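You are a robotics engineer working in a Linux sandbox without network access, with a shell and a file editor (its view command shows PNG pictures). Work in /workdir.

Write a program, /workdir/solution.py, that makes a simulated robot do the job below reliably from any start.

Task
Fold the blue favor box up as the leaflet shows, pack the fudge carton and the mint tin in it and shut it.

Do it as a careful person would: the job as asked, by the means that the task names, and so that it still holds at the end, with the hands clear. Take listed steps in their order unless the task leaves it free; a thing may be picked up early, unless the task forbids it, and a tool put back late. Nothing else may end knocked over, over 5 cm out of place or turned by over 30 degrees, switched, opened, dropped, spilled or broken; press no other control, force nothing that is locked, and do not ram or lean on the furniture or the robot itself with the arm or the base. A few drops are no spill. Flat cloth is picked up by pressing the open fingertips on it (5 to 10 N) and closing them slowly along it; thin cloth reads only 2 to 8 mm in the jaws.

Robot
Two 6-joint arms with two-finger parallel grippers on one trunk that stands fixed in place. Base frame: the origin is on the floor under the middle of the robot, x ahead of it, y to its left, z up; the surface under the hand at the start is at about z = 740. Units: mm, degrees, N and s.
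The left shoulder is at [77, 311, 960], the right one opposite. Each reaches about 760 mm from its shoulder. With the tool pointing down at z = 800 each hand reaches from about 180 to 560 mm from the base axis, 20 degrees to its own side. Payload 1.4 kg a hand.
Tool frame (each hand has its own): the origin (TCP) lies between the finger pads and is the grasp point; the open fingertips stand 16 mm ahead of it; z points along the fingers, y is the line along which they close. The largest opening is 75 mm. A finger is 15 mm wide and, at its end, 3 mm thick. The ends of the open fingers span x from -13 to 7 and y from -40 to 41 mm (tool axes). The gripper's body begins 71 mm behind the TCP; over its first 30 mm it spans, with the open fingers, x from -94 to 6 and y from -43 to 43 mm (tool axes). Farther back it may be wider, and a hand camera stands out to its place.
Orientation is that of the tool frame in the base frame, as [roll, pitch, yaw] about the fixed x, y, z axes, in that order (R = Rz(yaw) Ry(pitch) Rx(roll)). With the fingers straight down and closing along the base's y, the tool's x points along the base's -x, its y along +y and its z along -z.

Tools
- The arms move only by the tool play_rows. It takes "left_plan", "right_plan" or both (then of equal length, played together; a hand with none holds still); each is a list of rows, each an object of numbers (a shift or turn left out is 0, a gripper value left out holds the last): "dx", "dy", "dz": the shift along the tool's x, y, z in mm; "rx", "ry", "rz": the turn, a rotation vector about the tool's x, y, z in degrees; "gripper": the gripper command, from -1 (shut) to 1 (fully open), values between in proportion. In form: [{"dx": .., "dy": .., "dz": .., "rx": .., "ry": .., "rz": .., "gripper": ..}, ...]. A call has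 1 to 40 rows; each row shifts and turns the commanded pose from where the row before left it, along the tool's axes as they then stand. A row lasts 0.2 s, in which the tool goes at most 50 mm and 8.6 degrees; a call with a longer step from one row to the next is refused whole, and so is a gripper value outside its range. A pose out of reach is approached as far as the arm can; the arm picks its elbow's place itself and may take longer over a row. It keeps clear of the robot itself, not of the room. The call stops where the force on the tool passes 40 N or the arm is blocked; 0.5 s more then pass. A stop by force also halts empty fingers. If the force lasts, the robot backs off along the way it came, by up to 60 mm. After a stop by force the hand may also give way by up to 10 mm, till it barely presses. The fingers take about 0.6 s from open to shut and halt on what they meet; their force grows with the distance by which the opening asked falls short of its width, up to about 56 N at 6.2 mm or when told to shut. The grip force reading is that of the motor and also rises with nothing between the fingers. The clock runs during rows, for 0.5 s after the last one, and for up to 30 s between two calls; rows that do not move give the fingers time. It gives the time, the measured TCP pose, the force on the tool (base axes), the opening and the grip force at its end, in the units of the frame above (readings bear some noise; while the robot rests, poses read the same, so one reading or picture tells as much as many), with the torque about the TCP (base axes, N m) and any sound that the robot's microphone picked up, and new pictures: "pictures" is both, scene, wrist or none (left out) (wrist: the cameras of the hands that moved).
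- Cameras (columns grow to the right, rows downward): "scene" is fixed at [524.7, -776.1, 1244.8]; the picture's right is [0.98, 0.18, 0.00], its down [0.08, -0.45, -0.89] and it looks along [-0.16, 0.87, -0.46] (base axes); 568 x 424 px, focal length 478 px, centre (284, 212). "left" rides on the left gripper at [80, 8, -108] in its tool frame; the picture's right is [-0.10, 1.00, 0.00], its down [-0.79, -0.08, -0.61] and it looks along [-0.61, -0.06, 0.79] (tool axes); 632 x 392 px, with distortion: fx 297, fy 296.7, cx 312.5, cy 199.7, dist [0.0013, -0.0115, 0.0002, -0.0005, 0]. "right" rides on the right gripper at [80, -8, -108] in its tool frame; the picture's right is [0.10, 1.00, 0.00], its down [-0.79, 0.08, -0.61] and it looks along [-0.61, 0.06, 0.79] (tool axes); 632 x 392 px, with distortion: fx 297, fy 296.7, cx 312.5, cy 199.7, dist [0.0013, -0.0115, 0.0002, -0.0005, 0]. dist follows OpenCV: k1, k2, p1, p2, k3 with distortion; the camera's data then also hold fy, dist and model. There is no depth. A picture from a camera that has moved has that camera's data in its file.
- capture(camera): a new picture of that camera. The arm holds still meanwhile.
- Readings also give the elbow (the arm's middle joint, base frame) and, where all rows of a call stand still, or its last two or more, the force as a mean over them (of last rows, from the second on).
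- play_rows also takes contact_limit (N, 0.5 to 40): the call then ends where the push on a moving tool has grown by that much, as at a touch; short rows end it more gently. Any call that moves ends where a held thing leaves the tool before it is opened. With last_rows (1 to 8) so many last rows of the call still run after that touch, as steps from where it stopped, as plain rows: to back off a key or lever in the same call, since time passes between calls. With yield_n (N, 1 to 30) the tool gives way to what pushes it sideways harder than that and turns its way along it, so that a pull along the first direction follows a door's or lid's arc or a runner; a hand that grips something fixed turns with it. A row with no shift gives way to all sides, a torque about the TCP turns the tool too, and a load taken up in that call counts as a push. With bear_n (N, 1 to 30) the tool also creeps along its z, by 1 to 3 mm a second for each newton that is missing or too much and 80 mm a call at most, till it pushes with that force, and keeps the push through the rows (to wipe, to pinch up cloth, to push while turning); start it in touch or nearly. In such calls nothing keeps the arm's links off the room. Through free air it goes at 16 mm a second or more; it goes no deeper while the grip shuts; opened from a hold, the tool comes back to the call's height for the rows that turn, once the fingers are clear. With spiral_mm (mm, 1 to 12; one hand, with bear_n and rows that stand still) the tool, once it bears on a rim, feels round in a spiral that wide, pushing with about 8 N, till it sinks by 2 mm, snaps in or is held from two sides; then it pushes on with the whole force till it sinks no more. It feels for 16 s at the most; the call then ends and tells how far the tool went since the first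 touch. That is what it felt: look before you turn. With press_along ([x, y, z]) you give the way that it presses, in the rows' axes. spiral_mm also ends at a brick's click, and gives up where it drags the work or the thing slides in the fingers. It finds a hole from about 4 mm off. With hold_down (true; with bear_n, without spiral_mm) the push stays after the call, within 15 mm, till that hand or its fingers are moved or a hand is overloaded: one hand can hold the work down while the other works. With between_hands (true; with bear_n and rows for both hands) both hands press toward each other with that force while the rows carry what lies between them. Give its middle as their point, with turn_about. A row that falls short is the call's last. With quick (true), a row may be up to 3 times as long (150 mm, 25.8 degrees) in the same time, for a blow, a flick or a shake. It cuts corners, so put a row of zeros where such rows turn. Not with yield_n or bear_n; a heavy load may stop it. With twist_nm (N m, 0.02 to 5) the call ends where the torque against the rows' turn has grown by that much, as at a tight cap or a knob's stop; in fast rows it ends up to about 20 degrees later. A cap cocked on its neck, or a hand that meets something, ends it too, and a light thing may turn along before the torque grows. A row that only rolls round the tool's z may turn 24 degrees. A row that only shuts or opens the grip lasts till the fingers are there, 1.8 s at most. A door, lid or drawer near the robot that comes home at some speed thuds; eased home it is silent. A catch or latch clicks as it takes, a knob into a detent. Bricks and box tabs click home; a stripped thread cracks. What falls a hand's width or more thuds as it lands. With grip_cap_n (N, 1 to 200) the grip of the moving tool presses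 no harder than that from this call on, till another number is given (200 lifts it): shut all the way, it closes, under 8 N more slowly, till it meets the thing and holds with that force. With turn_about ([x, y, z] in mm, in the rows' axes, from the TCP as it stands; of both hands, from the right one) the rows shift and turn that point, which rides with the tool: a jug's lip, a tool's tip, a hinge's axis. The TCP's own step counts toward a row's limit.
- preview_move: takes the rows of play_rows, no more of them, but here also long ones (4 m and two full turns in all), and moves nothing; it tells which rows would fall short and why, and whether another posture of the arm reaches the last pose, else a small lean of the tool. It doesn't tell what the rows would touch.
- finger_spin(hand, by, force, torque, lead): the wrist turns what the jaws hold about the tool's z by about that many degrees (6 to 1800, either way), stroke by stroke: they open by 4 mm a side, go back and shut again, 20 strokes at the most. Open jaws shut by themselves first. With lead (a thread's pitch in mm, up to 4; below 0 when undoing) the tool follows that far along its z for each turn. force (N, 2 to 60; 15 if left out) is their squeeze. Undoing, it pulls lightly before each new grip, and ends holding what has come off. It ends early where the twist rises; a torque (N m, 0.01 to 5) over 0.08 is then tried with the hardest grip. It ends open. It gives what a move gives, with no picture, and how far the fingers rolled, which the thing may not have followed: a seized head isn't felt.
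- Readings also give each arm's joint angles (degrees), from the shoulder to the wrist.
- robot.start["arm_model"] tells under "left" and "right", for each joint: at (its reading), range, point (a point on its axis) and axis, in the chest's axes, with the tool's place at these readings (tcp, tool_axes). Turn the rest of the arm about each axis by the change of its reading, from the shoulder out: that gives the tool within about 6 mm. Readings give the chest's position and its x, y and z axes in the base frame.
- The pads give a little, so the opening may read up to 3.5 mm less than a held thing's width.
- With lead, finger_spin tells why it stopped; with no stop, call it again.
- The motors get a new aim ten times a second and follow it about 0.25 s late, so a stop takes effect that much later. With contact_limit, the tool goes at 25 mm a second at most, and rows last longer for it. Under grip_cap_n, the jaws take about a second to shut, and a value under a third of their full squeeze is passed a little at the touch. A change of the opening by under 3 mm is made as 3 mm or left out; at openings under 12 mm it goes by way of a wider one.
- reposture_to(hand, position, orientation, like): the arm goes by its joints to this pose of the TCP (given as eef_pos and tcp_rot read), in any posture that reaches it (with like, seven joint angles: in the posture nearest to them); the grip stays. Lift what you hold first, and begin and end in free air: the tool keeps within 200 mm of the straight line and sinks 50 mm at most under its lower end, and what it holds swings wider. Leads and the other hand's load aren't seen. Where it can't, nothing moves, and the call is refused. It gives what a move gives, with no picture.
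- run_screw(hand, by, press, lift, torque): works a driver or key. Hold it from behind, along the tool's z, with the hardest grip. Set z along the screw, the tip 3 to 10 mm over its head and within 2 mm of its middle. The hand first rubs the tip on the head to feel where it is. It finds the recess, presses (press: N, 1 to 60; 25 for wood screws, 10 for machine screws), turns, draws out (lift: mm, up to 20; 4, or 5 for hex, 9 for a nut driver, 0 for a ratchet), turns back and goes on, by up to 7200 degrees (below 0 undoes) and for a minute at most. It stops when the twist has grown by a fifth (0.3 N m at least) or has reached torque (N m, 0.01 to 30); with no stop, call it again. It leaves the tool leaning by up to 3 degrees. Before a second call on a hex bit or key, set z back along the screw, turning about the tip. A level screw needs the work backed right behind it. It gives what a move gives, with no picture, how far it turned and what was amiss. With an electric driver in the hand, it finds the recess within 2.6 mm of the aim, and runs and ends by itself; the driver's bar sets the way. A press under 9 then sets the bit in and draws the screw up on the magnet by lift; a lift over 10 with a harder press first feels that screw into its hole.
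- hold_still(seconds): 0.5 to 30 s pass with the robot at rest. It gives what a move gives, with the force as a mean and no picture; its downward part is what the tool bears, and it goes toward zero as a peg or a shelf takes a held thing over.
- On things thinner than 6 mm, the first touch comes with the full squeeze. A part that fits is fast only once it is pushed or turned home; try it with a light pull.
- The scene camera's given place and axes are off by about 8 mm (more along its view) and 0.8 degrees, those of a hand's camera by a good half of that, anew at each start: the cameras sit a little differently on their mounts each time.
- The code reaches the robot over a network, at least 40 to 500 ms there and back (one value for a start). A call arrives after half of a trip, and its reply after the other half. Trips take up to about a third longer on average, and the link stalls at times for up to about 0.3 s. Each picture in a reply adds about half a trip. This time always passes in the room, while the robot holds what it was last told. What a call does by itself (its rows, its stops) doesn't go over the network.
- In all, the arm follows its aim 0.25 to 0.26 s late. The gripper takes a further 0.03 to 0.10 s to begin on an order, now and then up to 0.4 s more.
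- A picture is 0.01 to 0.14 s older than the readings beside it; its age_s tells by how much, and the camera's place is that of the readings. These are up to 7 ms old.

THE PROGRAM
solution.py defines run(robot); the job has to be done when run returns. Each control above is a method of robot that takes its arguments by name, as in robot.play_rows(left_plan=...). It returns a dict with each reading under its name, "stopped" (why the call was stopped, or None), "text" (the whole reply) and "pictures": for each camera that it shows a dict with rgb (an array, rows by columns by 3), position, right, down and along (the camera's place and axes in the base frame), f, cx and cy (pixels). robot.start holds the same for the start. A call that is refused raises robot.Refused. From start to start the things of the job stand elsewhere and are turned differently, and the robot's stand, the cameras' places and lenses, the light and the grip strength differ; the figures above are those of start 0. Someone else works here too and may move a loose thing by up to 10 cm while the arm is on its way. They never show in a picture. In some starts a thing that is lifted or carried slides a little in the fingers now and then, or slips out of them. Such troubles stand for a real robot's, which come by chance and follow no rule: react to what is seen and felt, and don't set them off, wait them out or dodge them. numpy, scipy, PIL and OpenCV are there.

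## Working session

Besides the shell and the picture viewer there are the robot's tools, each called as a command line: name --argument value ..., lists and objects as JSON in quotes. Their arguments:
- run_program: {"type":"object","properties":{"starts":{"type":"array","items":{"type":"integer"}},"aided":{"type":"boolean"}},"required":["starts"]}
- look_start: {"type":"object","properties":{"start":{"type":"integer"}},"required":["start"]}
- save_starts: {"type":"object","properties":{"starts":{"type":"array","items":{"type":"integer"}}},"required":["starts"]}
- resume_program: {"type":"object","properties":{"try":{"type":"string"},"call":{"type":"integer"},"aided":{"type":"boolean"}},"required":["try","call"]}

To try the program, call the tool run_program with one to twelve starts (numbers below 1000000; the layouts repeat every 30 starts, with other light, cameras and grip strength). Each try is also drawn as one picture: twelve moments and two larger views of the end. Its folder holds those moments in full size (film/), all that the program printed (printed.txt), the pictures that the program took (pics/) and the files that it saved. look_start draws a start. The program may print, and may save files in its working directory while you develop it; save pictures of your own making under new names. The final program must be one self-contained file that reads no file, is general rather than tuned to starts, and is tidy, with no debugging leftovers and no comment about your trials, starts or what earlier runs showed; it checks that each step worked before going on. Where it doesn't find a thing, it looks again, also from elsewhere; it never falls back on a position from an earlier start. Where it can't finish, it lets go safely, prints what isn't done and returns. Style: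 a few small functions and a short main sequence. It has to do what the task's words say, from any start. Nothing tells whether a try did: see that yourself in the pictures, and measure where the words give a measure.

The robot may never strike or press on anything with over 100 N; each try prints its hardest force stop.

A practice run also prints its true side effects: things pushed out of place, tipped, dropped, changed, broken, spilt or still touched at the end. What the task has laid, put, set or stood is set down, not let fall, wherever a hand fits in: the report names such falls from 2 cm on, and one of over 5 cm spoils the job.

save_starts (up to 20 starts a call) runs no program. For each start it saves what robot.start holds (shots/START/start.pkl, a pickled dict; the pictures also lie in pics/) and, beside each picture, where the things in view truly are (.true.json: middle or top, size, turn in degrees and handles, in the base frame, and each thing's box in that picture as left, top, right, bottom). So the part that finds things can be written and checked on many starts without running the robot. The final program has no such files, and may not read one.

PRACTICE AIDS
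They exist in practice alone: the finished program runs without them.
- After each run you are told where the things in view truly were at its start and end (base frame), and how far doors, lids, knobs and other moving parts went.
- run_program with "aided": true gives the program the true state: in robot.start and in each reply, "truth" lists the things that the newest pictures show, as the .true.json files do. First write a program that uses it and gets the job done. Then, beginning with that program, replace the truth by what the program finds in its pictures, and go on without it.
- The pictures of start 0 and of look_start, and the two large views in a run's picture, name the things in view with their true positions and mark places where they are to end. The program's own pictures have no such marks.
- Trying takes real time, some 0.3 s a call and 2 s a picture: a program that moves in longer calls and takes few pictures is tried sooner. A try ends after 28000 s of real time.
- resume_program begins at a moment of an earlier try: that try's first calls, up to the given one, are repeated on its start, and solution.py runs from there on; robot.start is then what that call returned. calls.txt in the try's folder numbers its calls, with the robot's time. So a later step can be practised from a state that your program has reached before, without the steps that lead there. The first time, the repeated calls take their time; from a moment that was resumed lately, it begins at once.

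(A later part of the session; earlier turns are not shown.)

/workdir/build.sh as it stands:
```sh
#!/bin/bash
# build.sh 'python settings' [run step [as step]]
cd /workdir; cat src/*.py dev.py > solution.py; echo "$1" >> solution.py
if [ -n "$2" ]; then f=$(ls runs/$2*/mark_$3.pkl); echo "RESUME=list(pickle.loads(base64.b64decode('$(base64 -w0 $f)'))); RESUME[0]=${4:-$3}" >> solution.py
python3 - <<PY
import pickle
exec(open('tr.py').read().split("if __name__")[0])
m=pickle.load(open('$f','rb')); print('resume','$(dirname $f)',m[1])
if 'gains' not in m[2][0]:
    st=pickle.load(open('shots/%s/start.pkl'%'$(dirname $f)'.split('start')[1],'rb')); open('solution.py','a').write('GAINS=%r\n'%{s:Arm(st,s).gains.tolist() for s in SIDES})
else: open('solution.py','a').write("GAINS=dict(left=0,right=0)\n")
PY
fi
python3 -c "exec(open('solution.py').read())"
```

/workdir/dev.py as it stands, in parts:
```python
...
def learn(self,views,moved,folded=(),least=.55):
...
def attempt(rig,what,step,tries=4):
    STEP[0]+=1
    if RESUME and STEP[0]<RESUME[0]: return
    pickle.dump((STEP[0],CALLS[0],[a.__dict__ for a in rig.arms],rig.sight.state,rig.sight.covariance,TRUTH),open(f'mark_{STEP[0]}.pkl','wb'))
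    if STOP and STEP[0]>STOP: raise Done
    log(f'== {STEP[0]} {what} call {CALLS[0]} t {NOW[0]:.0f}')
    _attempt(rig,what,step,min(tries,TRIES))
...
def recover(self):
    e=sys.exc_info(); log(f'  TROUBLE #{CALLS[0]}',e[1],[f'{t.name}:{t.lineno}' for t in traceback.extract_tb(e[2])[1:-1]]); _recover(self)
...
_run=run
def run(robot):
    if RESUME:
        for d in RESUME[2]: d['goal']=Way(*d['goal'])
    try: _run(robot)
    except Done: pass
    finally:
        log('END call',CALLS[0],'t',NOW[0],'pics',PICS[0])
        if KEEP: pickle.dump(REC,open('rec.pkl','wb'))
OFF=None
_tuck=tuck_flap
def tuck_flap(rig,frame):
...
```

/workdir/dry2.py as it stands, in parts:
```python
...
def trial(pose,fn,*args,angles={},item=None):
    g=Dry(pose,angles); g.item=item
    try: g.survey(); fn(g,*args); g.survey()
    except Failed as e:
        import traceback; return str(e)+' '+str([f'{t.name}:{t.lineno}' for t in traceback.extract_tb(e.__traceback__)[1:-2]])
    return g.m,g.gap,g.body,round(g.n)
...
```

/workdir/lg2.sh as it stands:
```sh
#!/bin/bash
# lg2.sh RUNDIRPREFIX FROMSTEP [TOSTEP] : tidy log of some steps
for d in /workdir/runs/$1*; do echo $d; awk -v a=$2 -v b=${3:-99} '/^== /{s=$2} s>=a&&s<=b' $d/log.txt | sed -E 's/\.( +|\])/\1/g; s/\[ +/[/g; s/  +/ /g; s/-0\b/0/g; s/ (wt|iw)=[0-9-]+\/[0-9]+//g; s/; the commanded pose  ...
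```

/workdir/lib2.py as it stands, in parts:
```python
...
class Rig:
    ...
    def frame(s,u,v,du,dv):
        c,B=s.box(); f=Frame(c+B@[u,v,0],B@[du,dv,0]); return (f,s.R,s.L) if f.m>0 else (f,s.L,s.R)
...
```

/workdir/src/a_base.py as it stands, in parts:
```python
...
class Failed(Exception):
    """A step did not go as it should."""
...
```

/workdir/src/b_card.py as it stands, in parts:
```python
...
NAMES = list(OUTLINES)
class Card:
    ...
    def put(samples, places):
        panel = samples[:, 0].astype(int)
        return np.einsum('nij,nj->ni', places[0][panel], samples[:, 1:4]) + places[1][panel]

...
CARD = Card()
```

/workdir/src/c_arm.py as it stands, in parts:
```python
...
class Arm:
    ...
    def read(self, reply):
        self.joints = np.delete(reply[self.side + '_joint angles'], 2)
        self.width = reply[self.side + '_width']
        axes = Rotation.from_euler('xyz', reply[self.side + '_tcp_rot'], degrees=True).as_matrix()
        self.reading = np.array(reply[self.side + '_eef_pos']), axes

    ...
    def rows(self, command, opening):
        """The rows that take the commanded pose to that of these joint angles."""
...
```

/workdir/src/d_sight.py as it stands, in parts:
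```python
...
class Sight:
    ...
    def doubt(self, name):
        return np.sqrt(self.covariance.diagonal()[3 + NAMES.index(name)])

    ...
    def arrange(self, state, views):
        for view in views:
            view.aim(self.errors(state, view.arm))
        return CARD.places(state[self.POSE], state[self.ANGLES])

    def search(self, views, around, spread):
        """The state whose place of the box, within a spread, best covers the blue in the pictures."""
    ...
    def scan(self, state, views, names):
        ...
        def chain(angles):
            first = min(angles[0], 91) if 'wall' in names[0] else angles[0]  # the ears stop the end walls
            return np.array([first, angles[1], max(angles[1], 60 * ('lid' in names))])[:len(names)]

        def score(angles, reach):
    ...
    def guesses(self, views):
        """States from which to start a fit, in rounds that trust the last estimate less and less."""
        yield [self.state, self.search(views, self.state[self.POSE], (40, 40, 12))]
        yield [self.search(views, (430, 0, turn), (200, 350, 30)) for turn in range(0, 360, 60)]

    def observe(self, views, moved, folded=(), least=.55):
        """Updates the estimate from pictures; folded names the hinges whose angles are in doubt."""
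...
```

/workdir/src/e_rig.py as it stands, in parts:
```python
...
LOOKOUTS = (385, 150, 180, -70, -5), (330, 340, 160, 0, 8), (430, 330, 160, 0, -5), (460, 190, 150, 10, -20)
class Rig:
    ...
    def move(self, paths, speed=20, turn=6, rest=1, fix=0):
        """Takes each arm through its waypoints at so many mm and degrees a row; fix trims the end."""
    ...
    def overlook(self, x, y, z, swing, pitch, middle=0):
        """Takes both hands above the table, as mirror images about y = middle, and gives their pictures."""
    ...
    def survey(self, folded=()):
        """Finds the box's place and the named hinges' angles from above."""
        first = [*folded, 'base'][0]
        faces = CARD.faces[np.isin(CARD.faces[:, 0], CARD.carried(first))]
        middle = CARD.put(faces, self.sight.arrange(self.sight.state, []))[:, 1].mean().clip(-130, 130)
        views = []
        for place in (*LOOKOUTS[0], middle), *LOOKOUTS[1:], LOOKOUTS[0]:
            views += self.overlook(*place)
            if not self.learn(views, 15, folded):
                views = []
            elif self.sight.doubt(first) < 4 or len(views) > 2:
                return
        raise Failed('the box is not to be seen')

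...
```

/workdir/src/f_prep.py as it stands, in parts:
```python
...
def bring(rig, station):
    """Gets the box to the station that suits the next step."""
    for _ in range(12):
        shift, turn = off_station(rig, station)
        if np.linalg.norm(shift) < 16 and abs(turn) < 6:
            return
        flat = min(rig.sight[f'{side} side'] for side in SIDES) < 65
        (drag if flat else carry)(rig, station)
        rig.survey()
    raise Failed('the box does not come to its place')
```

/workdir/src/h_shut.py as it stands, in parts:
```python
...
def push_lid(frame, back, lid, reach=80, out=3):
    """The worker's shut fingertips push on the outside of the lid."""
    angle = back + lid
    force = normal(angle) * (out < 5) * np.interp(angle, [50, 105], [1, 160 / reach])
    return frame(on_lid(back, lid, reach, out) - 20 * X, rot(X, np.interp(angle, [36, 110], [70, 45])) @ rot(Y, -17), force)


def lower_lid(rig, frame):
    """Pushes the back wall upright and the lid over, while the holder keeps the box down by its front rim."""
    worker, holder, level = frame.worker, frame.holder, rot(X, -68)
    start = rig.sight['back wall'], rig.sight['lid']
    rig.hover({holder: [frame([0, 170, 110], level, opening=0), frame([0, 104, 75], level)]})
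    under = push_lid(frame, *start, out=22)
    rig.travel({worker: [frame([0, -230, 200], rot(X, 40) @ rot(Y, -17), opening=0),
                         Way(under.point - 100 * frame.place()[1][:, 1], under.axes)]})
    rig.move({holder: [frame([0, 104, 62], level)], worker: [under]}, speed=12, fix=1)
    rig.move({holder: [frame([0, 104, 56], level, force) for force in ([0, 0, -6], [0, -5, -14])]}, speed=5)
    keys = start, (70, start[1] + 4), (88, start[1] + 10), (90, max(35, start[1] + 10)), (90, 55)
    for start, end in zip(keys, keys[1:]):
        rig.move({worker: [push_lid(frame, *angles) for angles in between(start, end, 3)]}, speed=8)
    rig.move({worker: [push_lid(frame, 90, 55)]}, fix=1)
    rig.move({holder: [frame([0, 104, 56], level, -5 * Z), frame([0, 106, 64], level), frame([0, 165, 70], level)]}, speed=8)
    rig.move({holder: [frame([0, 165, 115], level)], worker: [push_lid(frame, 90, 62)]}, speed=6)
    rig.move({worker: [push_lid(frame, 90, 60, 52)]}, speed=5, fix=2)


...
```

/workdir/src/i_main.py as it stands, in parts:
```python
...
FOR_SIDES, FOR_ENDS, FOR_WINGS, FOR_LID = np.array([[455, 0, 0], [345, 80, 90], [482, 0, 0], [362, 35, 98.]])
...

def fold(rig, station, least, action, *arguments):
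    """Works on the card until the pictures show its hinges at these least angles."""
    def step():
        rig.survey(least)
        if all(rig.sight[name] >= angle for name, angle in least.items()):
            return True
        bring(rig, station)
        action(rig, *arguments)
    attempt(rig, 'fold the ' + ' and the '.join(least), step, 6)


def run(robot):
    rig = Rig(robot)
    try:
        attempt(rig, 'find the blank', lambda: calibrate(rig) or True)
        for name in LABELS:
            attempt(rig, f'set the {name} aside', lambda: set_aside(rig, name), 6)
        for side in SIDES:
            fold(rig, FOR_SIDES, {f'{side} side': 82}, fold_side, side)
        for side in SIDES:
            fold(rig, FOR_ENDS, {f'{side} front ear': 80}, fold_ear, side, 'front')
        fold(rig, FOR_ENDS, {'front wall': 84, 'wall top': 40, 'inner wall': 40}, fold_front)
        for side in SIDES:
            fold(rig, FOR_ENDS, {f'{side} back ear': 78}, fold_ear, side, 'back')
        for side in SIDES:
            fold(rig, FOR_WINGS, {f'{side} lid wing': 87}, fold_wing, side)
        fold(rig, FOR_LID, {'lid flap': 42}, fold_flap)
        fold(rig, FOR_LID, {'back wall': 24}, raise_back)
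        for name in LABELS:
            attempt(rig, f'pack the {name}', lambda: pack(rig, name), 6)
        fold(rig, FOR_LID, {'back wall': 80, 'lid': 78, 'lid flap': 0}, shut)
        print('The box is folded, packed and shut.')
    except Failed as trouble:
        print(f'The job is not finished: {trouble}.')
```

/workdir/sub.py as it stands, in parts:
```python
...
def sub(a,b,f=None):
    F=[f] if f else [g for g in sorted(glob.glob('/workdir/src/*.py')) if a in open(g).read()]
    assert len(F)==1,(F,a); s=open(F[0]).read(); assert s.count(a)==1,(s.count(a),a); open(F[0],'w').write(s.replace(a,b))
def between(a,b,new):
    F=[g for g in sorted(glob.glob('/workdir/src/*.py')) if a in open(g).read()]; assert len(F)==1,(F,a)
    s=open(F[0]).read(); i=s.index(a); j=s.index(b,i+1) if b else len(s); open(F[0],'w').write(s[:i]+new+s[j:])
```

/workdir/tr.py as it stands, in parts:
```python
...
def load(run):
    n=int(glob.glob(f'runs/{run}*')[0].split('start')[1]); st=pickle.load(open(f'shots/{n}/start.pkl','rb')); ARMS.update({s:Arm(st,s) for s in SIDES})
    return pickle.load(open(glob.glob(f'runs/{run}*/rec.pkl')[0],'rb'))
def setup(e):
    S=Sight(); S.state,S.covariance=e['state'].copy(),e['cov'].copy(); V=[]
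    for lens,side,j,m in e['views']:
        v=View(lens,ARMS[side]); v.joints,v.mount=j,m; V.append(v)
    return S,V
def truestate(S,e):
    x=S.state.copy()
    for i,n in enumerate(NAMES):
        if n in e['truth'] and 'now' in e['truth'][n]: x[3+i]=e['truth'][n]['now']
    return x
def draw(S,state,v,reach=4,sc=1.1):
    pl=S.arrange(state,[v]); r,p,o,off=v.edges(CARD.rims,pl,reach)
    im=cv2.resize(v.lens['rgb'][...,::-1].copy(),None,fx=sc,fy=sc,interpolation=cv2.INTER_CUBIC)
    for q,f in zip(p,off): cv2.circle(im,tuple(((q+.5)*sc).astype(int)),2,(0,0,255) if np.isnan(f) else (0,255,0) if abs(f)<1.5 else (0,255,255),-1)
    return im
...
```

resume_program --try "runs/092_start2" --call 536 --aided true

```text
start 2: the program ran to its end; ended at 1344 s after 36 calls; force stops 0; side effects: none; picture: runs/094_start2/film.png
truly, at the start (base frame, mm): blue favor box middle [390.0, -116.0, 741.0], turned -52.0 degrees; fudge carton middle [298.0, 129.0, 749.0], turned 153.0 degrees; blue favor box inside top [391.0, -115.0, 743.0], turned -52.0 degrees; mint tin middle [475.0, -373.0, 749.0], turned -26.0 degrees; blue favor box inner wall middle [277.0, -206.0, 741.0], turned to -0.0 degrees (shut 90.0, open 0.0); blue favor box wall top middle [299.0, -188.0, 741.0], turned to -0.0 degrees (shut 90.0, open 0.0); blue favor box right front ear middle [391.0, -258.0, 741.0], turned to -0.0 degrees (shut 90.0, open 0.0); blue favor box front wall middle [321.0, -170.0, 741.0], turned to -0.0 degrees (shut 90.0, open 0.0); blue favor box right side middle [460.0, -204.0, 741.0], turned to -0.0 degrees (shut 90.0, open 0.0); blue favor box left front ear middle [252.0, -83.0, 741.0], turned to -0.0 degrees (shut 90.0, open 0.0); blue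 favor box left side middle [320.0, -28.0, 741.0], turned to -0.0 degrees (shut 90.0, open 0.0); blue favor box right back ear middle [527.0, -150.0, 741.0], turned to 0.0 degrees (shut 90.0, open 0.0); blue favor box back wall middle [458.0, -62.0, 741.0], turned to -0.0 degrees (shut 90.0, open 0.0); blue favor box left back ear middle [388.0, 26.0, 741.0], turned to 0.0 degrees (shut 90.0, open 0.0); blue favor box left lid wing middle [462.0, 70.0, 741.0], turned to 0.0 degrees (shut 90.0, open 0.0); blue favor box lid middle [522.0, -11.0, 741.0], turned to -0.0 degrees (shut 90.0, open 0.0)
truly, at the end (base frame, mm): blue favor box middle [366.0, 41.0, 741.0], turned -171.0 degrees; fudge carton middle [402.0, 41.0, 752.0], turned 100.0 degrees; mint tin middle [331.0, 34.0, 752.0], turned 108.0 degrees; blue favor box wall top middle [357.0, 98.0, 792.0], turned to 94.7 degrees (shut 90.0, open 0.0); blue favor box lid middle [368.0, 34.0, 789.0], turned to 95.5 degrees (shut 90.0, open 0.0); blue favor box inner wall middle [358.0, 95.0, 767.0], turned to 84.5 degrees (shut 90.0, open 0.0); blue favor box lid flap middle [358.0, 90.0, 765.0], turned to 84.1 degrees (shut 90.0, open 0.0); blue favor box front wall middle [356.0, 102.0, 767.0], turned to 89.5 degrees (shut 90.0, open 0.0); blue favor box right side middle [281.0, 27.0, 767.0], turned to 90.4 degrees (shut 90.0, open 0.0); blue favor box back wall middle [377.0, -21.0, 767.0], turned to 87.7 degrees (shut 90.0, open 0.0); blue favor box left lid wing middle [447.0, 49.0, 771.0], turned to 94.8 degrees (shut 90.0, open 0.0); blue favor box right back ear middle [319.0, -26.0, 767.0], turned to 89.5 degrees (shut 90.0, open 0.0); blue favor box left side middle [452.0, 55.0, 767.0], turned to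 90.4 degrees (shut 90.0, open 0.0); blue favor box left back ear middle [433.0, -8.0, 767.0], turned to 89.5 degrees (shut 90.0, open 0.0); leaflet middle [768.0, -83.0, 873.0], turned -107.0 degrees
truly, parts that move: blue favor box inner wall turns from 90 (shut) to 0 (open) degrees: -0 at the start, -0 to 84.5 on the way, 84.5 at the end; blue favor box wall top turns from 90 (shut) to 0 (open) degrees: -0 at the start, -0 to 94.8 on the way, 94.7 at the end; blue favor box right front ear turns from 90 (shut) to 0 (open) degrees: -0 at the start, -0 to 89.6 on the way, 89.6 at the end; blue favor box front wall turns from 90 (shut) to 0 (open) degrees: -0 at the start, -0 to 90 on the way, 89.5 at the end; blue favor box right side turns from 90 (shut) to 0 (open) degrees: -0 at the start, -0 to 90.4 on the way, 90.4 at the end; blue favor box left front ear turns from 90 (shut) to 0 (open) degrees: -0 at the start, -0 to -0 on the way, -0 at the end; blue favor box left side turns from 90 (shut) to 0 (open) degrees: -0 at the start, -0 to 90.4 on the way, 90.4 at the end; blue favor box right back ear turns from 90 (shut) to 0 (open) degrees: 0 at the start, 0 to 90 on the way, 89.5 at the end
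The job is not finished: could not fold the back wall and the lid and the lid flap.
```

```bash
cd /workdir; ./lg2.sh 094 17
```

```text
/workdir/runs/094_start2
== 17 fold the back wall and the lid and the lid flap call 536 t 0
 #538 step lr ok 0.83 [358 39 461] err [-5 -1 0] bw=26/32 lid=9/0 lf=54/58 5s
 539 lower_lid:4 l[-5 105 73] d[-5 1 -2] w0 F[1 1 2] fw=90 wt=95 iw=84 bw=32 lf=58 ls=90 lfe=90 lbe=87 llw=96 rs=90 rfe=90 rbe=88 rlw=94 
 #540 lower_lid l ok 0.53 [358 39 461] err [-5 -1 0] bw=26/32 lid=9/0 lf=54/58 0s
 541 lower_lid:6 r[-24 -223 46] d[-4 1 -7] w0 F[-4 5 1] 
 543 lower_lid:8 l[-2 103 63] d[-2 -1 1] w0 F[-2 0 4] r[-20 -124 52] d[0 -1 -1] w0 F[3 -3 -4] 
 544 lower_lid:9 l[-1 105 49] d[-1 1 -7] w0 F[-2 3 16] 
 545 lower_lid:12 r[-22 -29 132] d[-2 1 3] w0 F[-1 -1 -4] bw=76 lid=6 lbe=89 
 546 lower_lid:12 r[-21 18 127] d[-1 -1 -3] w0 F[-5 -4 0] bw=90 lid=16 rbe=90 
 547 lower_lid:12 r[-23 42 115] d[-3 -2 -5] w0 F[-5 -5 2] lid=35 
 548 lower_lid:12 r[-22 62 96] d[-2 -2 -5] w0 F[-5 -5 4] lid=57 
 550 lower_lid:13 r[-21 62 98] d[-1 -2 -3] w0 F[-1 -3 -3] BOX[1 0 0 0]
 551 lower_lid:14 l[2 165 70] d[2 0 0] w0 F[-1 -2 -4] BOX[-1 1 0 -1]
 552 lower_lid:15 l[1 165 114] d[1 0 -1] w0 F[-1 -3 -4] r[-16 71 97] d[4 2 4] w0 F[-3 -4 3] BOX[3 7 0 -2]
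 555 lower_lid:16 r[-21 45 82] d[-1 1 1] w0 F[-1 0 5] lid=53 
 557 tuck_flap:14 l[1 100 113] d[1 0 -4] w46 F[4 -3 0] lid=56 lf=60 
 558 tuck_flap:15 l[1 103 94] d[1 4 0] w46 F[0 0 3] bw=86 lid=67 lf=66 
 559 tuck_flap:16 r[3 -25 46] d[3 -3 2] w0 F[1 0 4] BOX[1 0 0 0]
 561 tuck_flap:17 r[3 -3 44] d[3 0 0] w0 F[-2 0 2] lid=69 
 562 tuck_flap:19 l[0 97 88] d[0 3 -2] w46 F[3 -4 0] r[2 1 46] d[2 4 2] w0 F[0 -3 3] lid=72 lf=69 BOX[-1 -6 0 1]
 563 tuck_flap:19 l[-1 90 88] d[-1 2 2] w46 F[0 4 4] r[2 1 46] d[2 4 2] w0 F[0 -4 3] lf=87 
 564 tuck_flap:19 l[-2 86 84] d[-2 3 1] w46 F[-4 10 2] r[1 2 46] d[1 5 2] w0 F[2 -4 3] lf=102 
 565 tuck_flap:19 l[-2 89 74] d[-2 2 1] w46 F[4 0 2] r[2 2 46] d[2 5 2] w0 F[1 -3 3] lid=77 BOX[0 -1 0 0]
 566 tuck_flap:19 l[-1 91 64] d[-1 2 -2] w46 F[3 -1 0] r[2 3 46] d[2 6 2] w0 F[0 -4 4] lid=83 
 567 tuck_flap:21 l[-1 92 64] d[-1 4 2] w47 F[-4 9 3] r[2 2 45] d[2 5 1] w0 F[0 -3 3] lf=97 
 568 tuck_flap:21 l[-1 95 58] d[-1 1 -1] w53 F[-4 5 1] r[2 1 45] d[2 4 1] w0 F[-1 0 3] lid=88 lf=90 
 569 tuck_flap:21 l[-1 96 51] d[-1 2 -1] w53 F[-3 5 5] r[2 1 45] d[2 4 1] w0 F[0 -2 2] bw=88 lid=95 lf=84 
 571 tuck_flap:23 r[2 -63 121] d[2 -3 1] w0 F[0 1 -3] 
 572 tuck_flap:24 l[-4 92 107] d[1 1 -3] w53 F[0 1 -3] 
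END call 572 t 1343.5 pics 2
```

```bash
cd /workdir; cat dry2.py; cat tr.py; cat tsc.py; cat sub.py
```

```text
import pickle,sys,types,glob
for f in sorted(glob.glob('src/*.py')): exec(open(f).read())
np.set_printoptions(precision=0,suppress=True,linewidth=200)
ST=pickle.load(open('shots/0/start.pkl','rb'))
KS=np.array([[-95.5,34.3,-82.5,6.7],[-28.8,43.3,-73.5,9.6],[-22.1,-10.5,-25.7,8.4],[91,6.8,-128.5,12.2],[-37.5,-1.2,-154.2,27]]); KT=np.r_[KS,KS[:3]*[1,-1,1,1],[[0,0,10,8]]]
def balls(a,q):
    p,R,P,A=a.chain(q); C=p+(KT[:,:3]*[1,a.sign,1])@R.T
    w=a.width/2; F=np.array([[0,s*(w+1.5),13,5] for s in (1,-1)]+[[-6,s*(w+5),-10,9] for s in (1,-1)]+[[-14,s*(w+8),-35,12] for s in (1,-1)]); F[:,1]=F[:,1].clip(-40,40)
    return np.r_[C,p+F[:,:3]@R.T,[P[3],P[4]+A[4]*30.9,P[4]-A[4]*27.7,(P[3]+P[4])/2],np.linspace(P[2],P[3],8)[:-1]],np.r_[KT[:,3],F[:,3],49.2,33.3,34.7,30.1,[35]*7]
class Dry(Rig):
    def __init__(s,pose,angles={}):
        Rig.__init__(s,types.SimpleNamespace(start=ST)); s.sight.state[:3]=pose; s.q={a:a.joints for a in s.arms}; s.n=0
        for k,v in angles.items(): s.sight[k]=v
        s.reset(); s.overlook(*LOOKOUTS[0]); s.reset()
    def reset(s): s.m=(99,); s.gap=(999,); s.n=0; s.body=(999,)
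    def play(s,ticks,**k):
        fr=sys._getframe(1)
        while fr.f_code.co_name in('move','travel','hover','grip','withdraw'): fr=fr.f_back
        tag=f'{fr.f_code.co_name}:{fr.f_lineno}'; s.n+=len(ticks)*.2+.8
        for t in ticks:
            for a,(q,w) in t.items():
                s.q[a]=q; m=np.minimum(q-a.range[:,0],a.range[:,1]-q); m[2]=q[2]-15
                s.m=min(s.m,(round(m.min()),a.side,int(m.argmin())+1,tag))
                if w is not None: a.width=max(w,2)
                P,A=a.chain(q)[:2]; c=P+A@[91,7*a.sign,-128]; s.body=min(s.body,(round(min(np.hypot(max(c[0]-148,0),max(c[2]-858,0))-27,c[0]-76)),a.side,tag))
            (A,ra),(B,rb)=(balls(a,s.q[a]) for a in s.arms)
            D=np.linalg.norm(A[:,None]-B[None],axis=2)-ra[:,None]-rb
            s.gap=min(s.gap,(round(D.min()),tag,*map(int,np.unravel_index(D.argmin(),D.shape))))
        for a in s.arms: a.joints=a.wanted.copy() if a.goal.force[1]==0 or 'lift' not in tag else a.solve(a.goal._replace(point=a.goal.point-6*Z),a.wanted)[0]
    clicks=property(lambda s:2,lambda s,v:None)
    def wait(s,t): s.n+=t
    def views(s,arms): s.n+=1; return [types.SimpleNamespace(find=lambda n:(5,*s.item))]*2
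    def learn(s,*a,**k): return True
check_held=lambda *a:None
def locate(g,n): g.overlook(*LOOKOUTS[0]); return np.array(g.item,float)
def trial(pose,fn,*args,angles={},item=None):
    g=Dry(pose,angles); g.item=item
    try: g.survey(); fn(g,*args); g.survey()
    except Failed as e:
        import traceback; return str(e)+' '+str([f'{t.name}:{t.lineno}' for t in traceback.extract_tb(e.__traceback__)[1:-2]])
    return g.m,g.gap,g.body,round(g.n)
if __name__=='__main__':
  print('look',trial(FOR_SIDES,lambda g:[g.overlook(*p) for p in LOOKOUTS]))
  for s in SIDES:
    print(s,'side',trial(FOR_SIDES,fold_side,s)); print('wing',trial(FOR_WINGS,fold_wing,s))
    for e in('front','back'): print(e,'ear',trial(FOR_ENDS,fold_ear,s,e,angles={f'{s} {e} ear':-20}))
  for a in(0,22,51): print('front',trial(FOR_ENDS,fold_front,angles={'front wall':a,'wall top':a*a/26}))
  for f in(fold_flap,raise_back): print(f.__name__,trial(FOR_LID,f))
  print('shut',trial(FOR_LID,shut,angles={'back wall':33}))
  print('pack',*[trial(FOR_LID,pack,n,item=(380,y,0)) for n in LABELS for y in (415,-415)],sep='\n')
  up={'left side':88,'right side':88}
  for a,b in((FOR_SIDES,FOR_ENDS),(FOR_ENDS,FOR_WINGS),(FOR_WINGS,FOR_LID)): print('carry',trial(a,bring,b,angles=up))
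  for p in((403,-22,16),(516,-263,-52),(537,53,-47),(315,-37,-177),(423,166,-178),(499,109,108)): print(p,trial(p,bring,FOR_SIDES))
import pickle,json,glob,time,sys,re,types
exec(''.join(open(f).read() for f in sorted(glob.glob('src/[a-d]*.py'))))
np.set_printoptions(precision=1,suppress=True,linewidth=200)
ST=pickle.load(open('shots/0/start.pkl','rb')); ARMS={s:Arm(ST,s) for s in SIDES}
def load(run):
    n=int(glob.glob(f'runs/{run}*')[0].split('start')[1]); st=pickle.load(open(f'shots/{n}/start.pkl','rb')); ARMS.update({s:Arm(st,s) for s in SIDES})
    return pickle.load(open(glob.glob(f'runs/{run}*/rec.pkl')[0],'rb'))
def setup(e):
    S=Sight(); S.state,S.covariance=e['state'].copy(),e['cov'].copy(); V=[]
    for lens,side,j,m in e['views']:
        v=View(lens,ARMS[side]); v.joints,v.mount=j,m; V.append(v)
    return S,V
def truestate(S,e):
    x=S.state.copy()
    for i,n in enumerate(NAMES):
        if n in e['truth'] and 'now' in e['truth'][n]: x[3+i]=e['truth'][n]['now']
    return x
def draw(S,state,v,reach=4,sc=1.1):
    pl=S.arrange(state,[v]); r,p,o,off=v.edges(CARD.rims,pl,reach)
    im=cv2.resize(v.lens['rgb'][...,::-1].copy(),None,fx=sc,fy=sc,interpolation=cv2.INTER_CUBIC)
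    for q,f in zip(p,off): cv2.circle(im,tuple(((q+.5)*sc).astype(int)),2,(0,0,255) if np.isnan(f) else (0,255,0) if abs(f)<1.5 else (0,255,255),-1)
    return im
def show(run,calls):
    rows=[]
    for e in load(run):
        if e['call'] in calls:
            S,V=setup(e); S.state=truestate(S,e); S.observe(V,e['moved']); x=truestate(S,e); rows+=[draw(S,x,v) for v in V]
    rows+=[rows[0]*0]*(len(rows)%2); cv2.imwrite('v/a.png',np.vstack([np.hstack(rows[k:k+2]) for k in range(0,len(rows),2)]))
if __name__=='__main__': show(sys.argv[1],eval(sys.argv[2]))
exec(open('tr.py').read().split("if __name__")[0])
import multiprocessing as mp
def job(a):
    run,k,miss=a; e=load(run)[k]; out=[]
    for names in SETS:
        if not all(n in e['truth'] for n in names): continue
        S,V=setup(e); t=truestate(S,e); S.state=t.copy()
        for n in names: S[n]=0 if t[3+NAMES.index(n)]>40 else 60*(len(names)==1)
        ok=S.observe(V,e['moved'],names); T=np.array([t[3+NAMES.index(n)] for n in names]); G=np.array([S[n] for n in names])
        if len(names)==3: T,G=[np.array([q[0],q[1]+q[2]]) for q in (T,G)]
        out.append((run,e['call'],names[0],ok,T,G,np.sqrt(np.diag(S.covariance))[3+NAMES.index(names[0])].round(1)))
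    return out
SETS=[['front wall','wall top','inner wall'],['back wall','lid'],['left side'],['right front ear'],['left back ear'],['right lid wing']]
if __name__=='__main__':
    runs=sys.argv[1].split(',')
    for miss in eval(sys.argv[2]):
        J=[(r,k,miss) for r in runs for k,e in enumerate(load(r)) if e['folded']]
        R=sum(mp.Pool().map(job,J),[]); print('miss',miss,len(R),'median',np.median([np.abs(T-G).max() for *_,T,G,_ in R]))
        print({n[0]:np.percentile([r[6] for r in R if r[2]==n[0]],[50,90]).tolist() for n in SETS})
        for r in R:
            if np.abs(r[4]-r[5]).max()>6 or not r[3]: print('  ',*r)
import glob
def sub(a,b,f=None):
    F=[f] if f else [g for g in sorted(glob.glob('/workdir/src/*.py')) if a in open(g).read()]
    assert len(F)==1,(F,a); s=open(F[0]).read(); assert s.count(a)==1,(s.count(a),a); open(F[0],'w').write(s.replace(a,b))
def between(a,b,new):
    F=[g for g in sorted(glob.glob('/workdir/src/*.py')) if a in open(g).read()]; assert len(F)==1,(F,a)
    s=open(F[0]).read(); i=s.index(a); j=s.index(b,i+1) if b else len(s); open(F[0],'w').write(s[:i]+new+s[j:])
```

```bash
cd /workdir; cat > t14.py <<'E'
exec(open('dry2.py').read().split("if __name__")[0])
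for d in ((0,0,0),(-25,0,0),(25,0,0),(0,25,0),(0,-25,0),(0,0,10),(0,0,-10),(0,45,0),(20,0,-8),(20,-20,-8)):
    print(d,trial(FOR_LID+d,shut,angles={'back wall':33}))
E
python3 t14.py
```

```text
(0, 0, 0) ((16, 'right', 5, 'lower_lid:65'), (19, 'tuck_flap:95', 10, 11), (49, 'right', 'lower_lid:73'), 83)
(-25, 0, 0) ((16, 'right', 5, 'lower_lid:65'), (19, 'tuck_flap:95', 10, 11), (27, 'right', 'lower_lid:73'), 83)
(25, 0, 0) ((16, 'right', 5, 'lower_lid:65'), (19, 'tuck_flap:95', 10, 11), (73, 'right', 'lower_lid:73'), 83)
(0, 25, 0) ((16, 'right', 4, 'overlook:107'), (20, 'tuck_flap:95', 10, 11), (49, 'right', 'lower_lid:73'), 83)
(0, -25, 0) ((16, 'right', 5, 'lower_lid:65'), (19, 'tuck_flap:95', 10, 11), (50, 'right', 'lower_lid:73'), 83)
(0, 0, 10) ((10, 'right', 4, 'lower_lid:63'), (23, 'tuck_flap:95', 10, 2), (21, 'left', 'lower_lid:71'), 84)
(0, 0, -10) ((16, 'right', 5, 'lower_lid:65'), (16, 'tuck_flap:95', 10, 11), (21, 'right', 'lower_lid:65'), 83)
(0, 45, 0) ((14, 'right', 4, 'overlook:107'), (20, 'tuck_flap:95', 10, 2), (50, 'right', 'lower_lid:73'), 83)
(20, 0, -8) ((16, 'right', 5, 'lower_lid:63'), (17, 'tuck_flap:95', 10, 11), (52, 'right', 'lower_lid:65'), 83)
(20, -20, -8) ((16, 'right', 5, 'lower_lid:65'), (17, 'tuck_flap:95', 10, 11), (53, 'right', 'lower_lid:73'), 83)
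```

```bash
cd /workdir; python3 - <<'E'
from sub import *
sub("""    rig.move({holder: [frame([0, 165, 115], level)], worker: [push_lid(frame, 90, 62)]}, speed=6)
    rig.move({worker: [push_lid(frame, 90, 60, 52)]}, speed=5, fix=2)
""","""    rig.move({holder: [frame([0, 165, 115], level)]}, speed=10, rest=0)
    rig.move({worker: [push_lid(frame, 90, 60, 52)]}, speed=5, fix=2)
""")
sub("""            first = min(angles[0], 91) if 'wall' in names[0] else angles[0]  # the ears stop the end walls
            return np.array([first, angles[1], max(angles[1], 60 * ('lid' in names))])[:len(names)]
""","""            first, second = angles
            if 'lid' in names:  # only a lid that is caught keeps the back wall upright
                return np.array([min(first, 91 if second > 60 else 54), second, np.interp(second, [5, 90], [58, 88])])
            return np.array([min(first, 91) if 'wall' in names[0] else first, second, second])[:len(names)]
""")
sub("""        yield [self.search(views, (430, 0, turn), (200, 350, 30)) for turn in range(0, 360, 60)]
""","""        turns = range(0, 360, 60) if self.covariance[2, 2] > 30 ** 2 else (-20, 0, 0, 20)
        yield [self.search(views, (430, 0, self.state[2] + turn), (200, 350, 30)) for turn in turns]
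""")
sub("""        if np.linalg.norm(shift) < 16 and abs(turn) < 6:
""","""        if np.linalg.norm(shift) < (28 if rig.sight['back wall'] > 15 else 16) and abs(turn) < 6:
""")
E
cat > t15.py <<'E'
exec(open('tr.py').read().split("if __name__")[0])
import multiprocessing as mp
def job(a):
    run,k=a; e=load(run)[k]; S,V=setup(e); names=['back wall','lid','lid flap']; t=truestate(S,e)
    if e['call']>671: S.state[:3]=[361,36,458]; S['back wall'],S['lid'],S['lid flap']=89,90,88
    ok=S.observe(V,e['moved'],names); b=e['truth']['box']
    return run,e['call'],len(V),ok,round(S.match,2),S.state[:3]-[*b['centre'][:2],b['yaw']-90+720],np.array([S[n] for n in names]),np.array([t[3+NAMES.index(n)] for n in names]),S.doubt('back wall').round(1)
J=[(r,k) for r in sys.argv[1].split(',') for k,e in enumerate(load(r)) if 'lid' in e['folded']]
for r in mp.Pool().map(job,J): print(*r)
E
time python3 t15.py 092_start2,092_start1,091,090
```

```text
092_start2 538 2 True 0.85 [-4.3 -1.2 -0.6] [28.6  5.7 55.2] [32.1  0.4 58.4] 1.9
092_start2 574 2 True 0.85 [-5.1 -2.1 -0.7] [46.4 44.1 71.1] [49.1 40.5 71.6] 2.6
092_start2 622 2 True 0.81 [-4.  -2.  -0.4] [49.4 39.5 76.4] [49.5 40.7 77.3] 2.3
092_start2 671 2 False 0.07 [ -20.1  -62.6 -335.4] [63.2 60.4 77.5] [61.6 41.5 73. ] 6.0
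092_start2 673 2 False 0.34 [ -12.5  -26.6 -360. ] [54.  49.4 73.7] [50.7 41.5 73. ] 6.0
092_start2 675 2 False 0.33 [ -15.2  -33.4 -359.9] [46.9 68.7 80.5] [50.7 41.5 73. ] 6.0
092_start2 677 2 True 0.87 [  -1.1   -3.9 -358.8] [96.1 82.2 87.1] [50.7 41.5 73. ] 1.2
092_start2 679 2 True 0.68 [  -8.4   -5.4 -353.8] [94.1 75.1 82.5] [50.7 41.5 73. ] 4.3
092_start2 687 2 True 0.8 [  -4.1   -2.4 -360.1] [50.1 41.4 73.2] [50.7 41.5 73. ] 1.8
092_start2 689 2 False 0.27 [ -19.7  -39.8 -360.1] [54.  55.7 75.9] [50.7 41.5 73. ] 6.0
092_start2 691 2 False 0.3 [ -15.7  -35.3 -359.2] [47.4 68.1 80.3] [50.7 41.5 73. ] 6.0
092_start2 693 2 False 0.54 [ -21.   -10.9 -341.4] [91.  65.7 79.4] [50.7 41.5 73. ] 6.0
092_start2 695 2 False 0.03 [ -35.3    0.2 -315. ] [-3.6 18.3 62.7] [50.7 41.5 73. ] 6.0
092_start2 703 2 True 0.79 [  -4.7   -1.7 -359.8] [50.3 41.5 72.7] [50.7 41.5 73. ] 1.5
092_start2 705 2 False 0.27 [ -27.2  -62.1 -359.4] [54.  55.2 75.7] [50.7 41.5 73. ] 6.0
092_start2 707 2 False 0.36 [ -17.2  -31.8 -359.5] [48.3 67.8 80.2] [50.7 41.5 73. ] 6.0
092_start2 709 2 False 0.54 [ -22.1  -12.2 -339.9] [89.6 66.1 79.6] [50.7 41.5 73. ] 6.0
092_start1 534 2 True 0.88 [ -10.9   -2.8 -360.1] [27.5  7.1 52.4] [32.1  0.5 55.6] 1.7
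092_start1 570 2 True 0.86 [ -11.3   -4.8 -360.6] [94.3 83.3 86.4] [87.6 93.9 85.9] 1.8
real	1m14.666s
user	2m21.254s
sys	0m2.188s
```

```bash
cd /workdir; cat > t16.py <<'E'
exec(open('tr.py').read().split("if __name__")[0])
R=load('092_start2'); rows=[]
for e in R:
    if e['call'] in (671,677):
        S,V=setup(e); names=['back wall','lid','lid flap']
        if e['call']>671: S.state[:3]=[361,36,458]; S['back wall'],S['lid'],S['lid flap']=89,90,88
        S.observe(V,e['moved'],names); rows+=[draw(S,S.state,v,sc=.9) for v in V]
cv2.imwrite('v/a.png',np.vstack([np.hstack(rows[k:k+2]) for k in range(0,len(rows),2)]))
E
python3 t16.py
```

```text
(no output)
```

View /workdir/v/a.png

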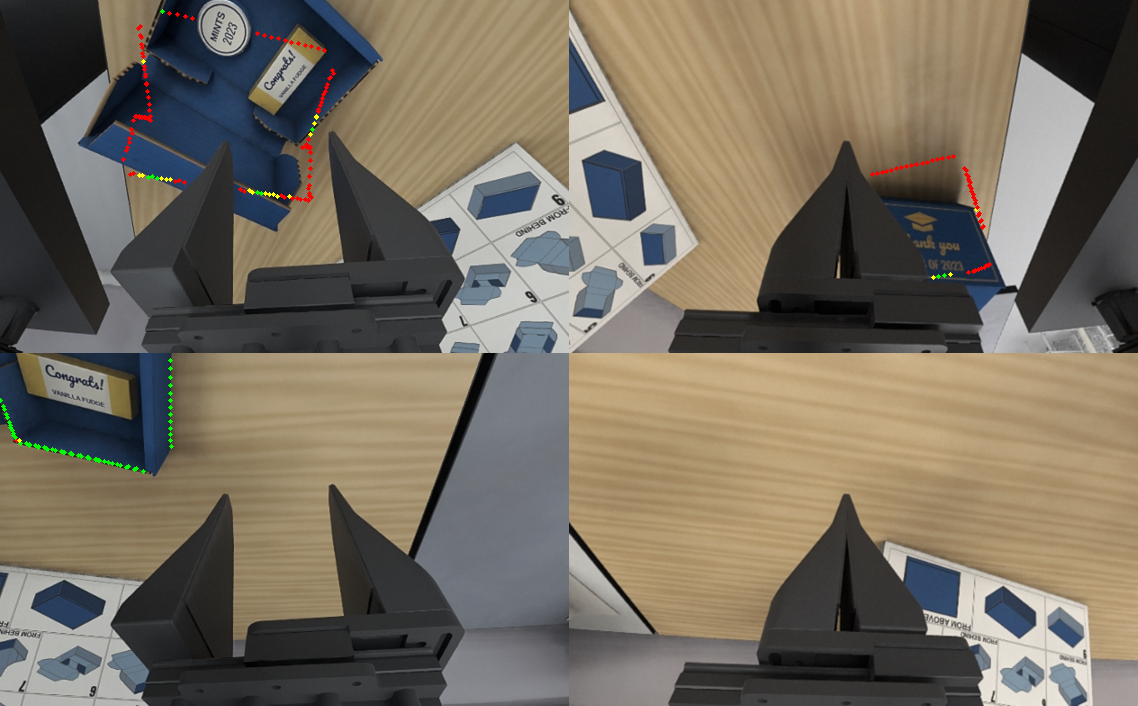

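```bash
cd /workdir; python3 - <<'E'
from sub import *
between("        middle = CARD.put(faces, self.sight.arrange","        raise Failed('the box is not to be seen')","""        for place in LOOKOUTS[1:]:
            middle = CARD.put(faces, self.sight.arrange(self.sight.state, []))[:, 1].mean()
            views = self.overlook(*LOOKOUTS[0], middle.clip(-130, 130))
            if self.learn(views, 15, folded) and self.sight.doubt(first) < 4:
                return
            more = self.overlook(*place)
            if self.learn(views + more, 15, folded):
                return
            self.learn(more, 15)
""")
between("def fold(rig, station","def run(robot)",'''def fold(rig, station, least, action, *arguments):
    """Works on the card until the pictures show its hinges at these least angles."""
    def step():
        rig.survey(least)
        if all(rig.sight[name] >= angle for name, angle in least.items()):
            return True
        bring(rig, station)
        action(rig, *arguments)
    attempt(rig, 'fold the ' + ' and the '.join(least), step, 7)


''')
sub("""        print(f'The job is not finished: {trouble}.')
""","""        print(f'The job is not finished: {trouble}.')
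        with suppress(Failed, robot.Refused):
            rig.recover()
""")
E
python3 - <<'E'
s=open('/workdir/dev.py').read()
s=s.replace("OFF=None\n_tuck","OFF=None\n_tuck")
open('/workdir/dev.py','w').write(s)
E
./build.sh "VERB=2; KEEP=1; WATCH=('lower_lid','tuck_flap')"
```

```text
(no output)
```

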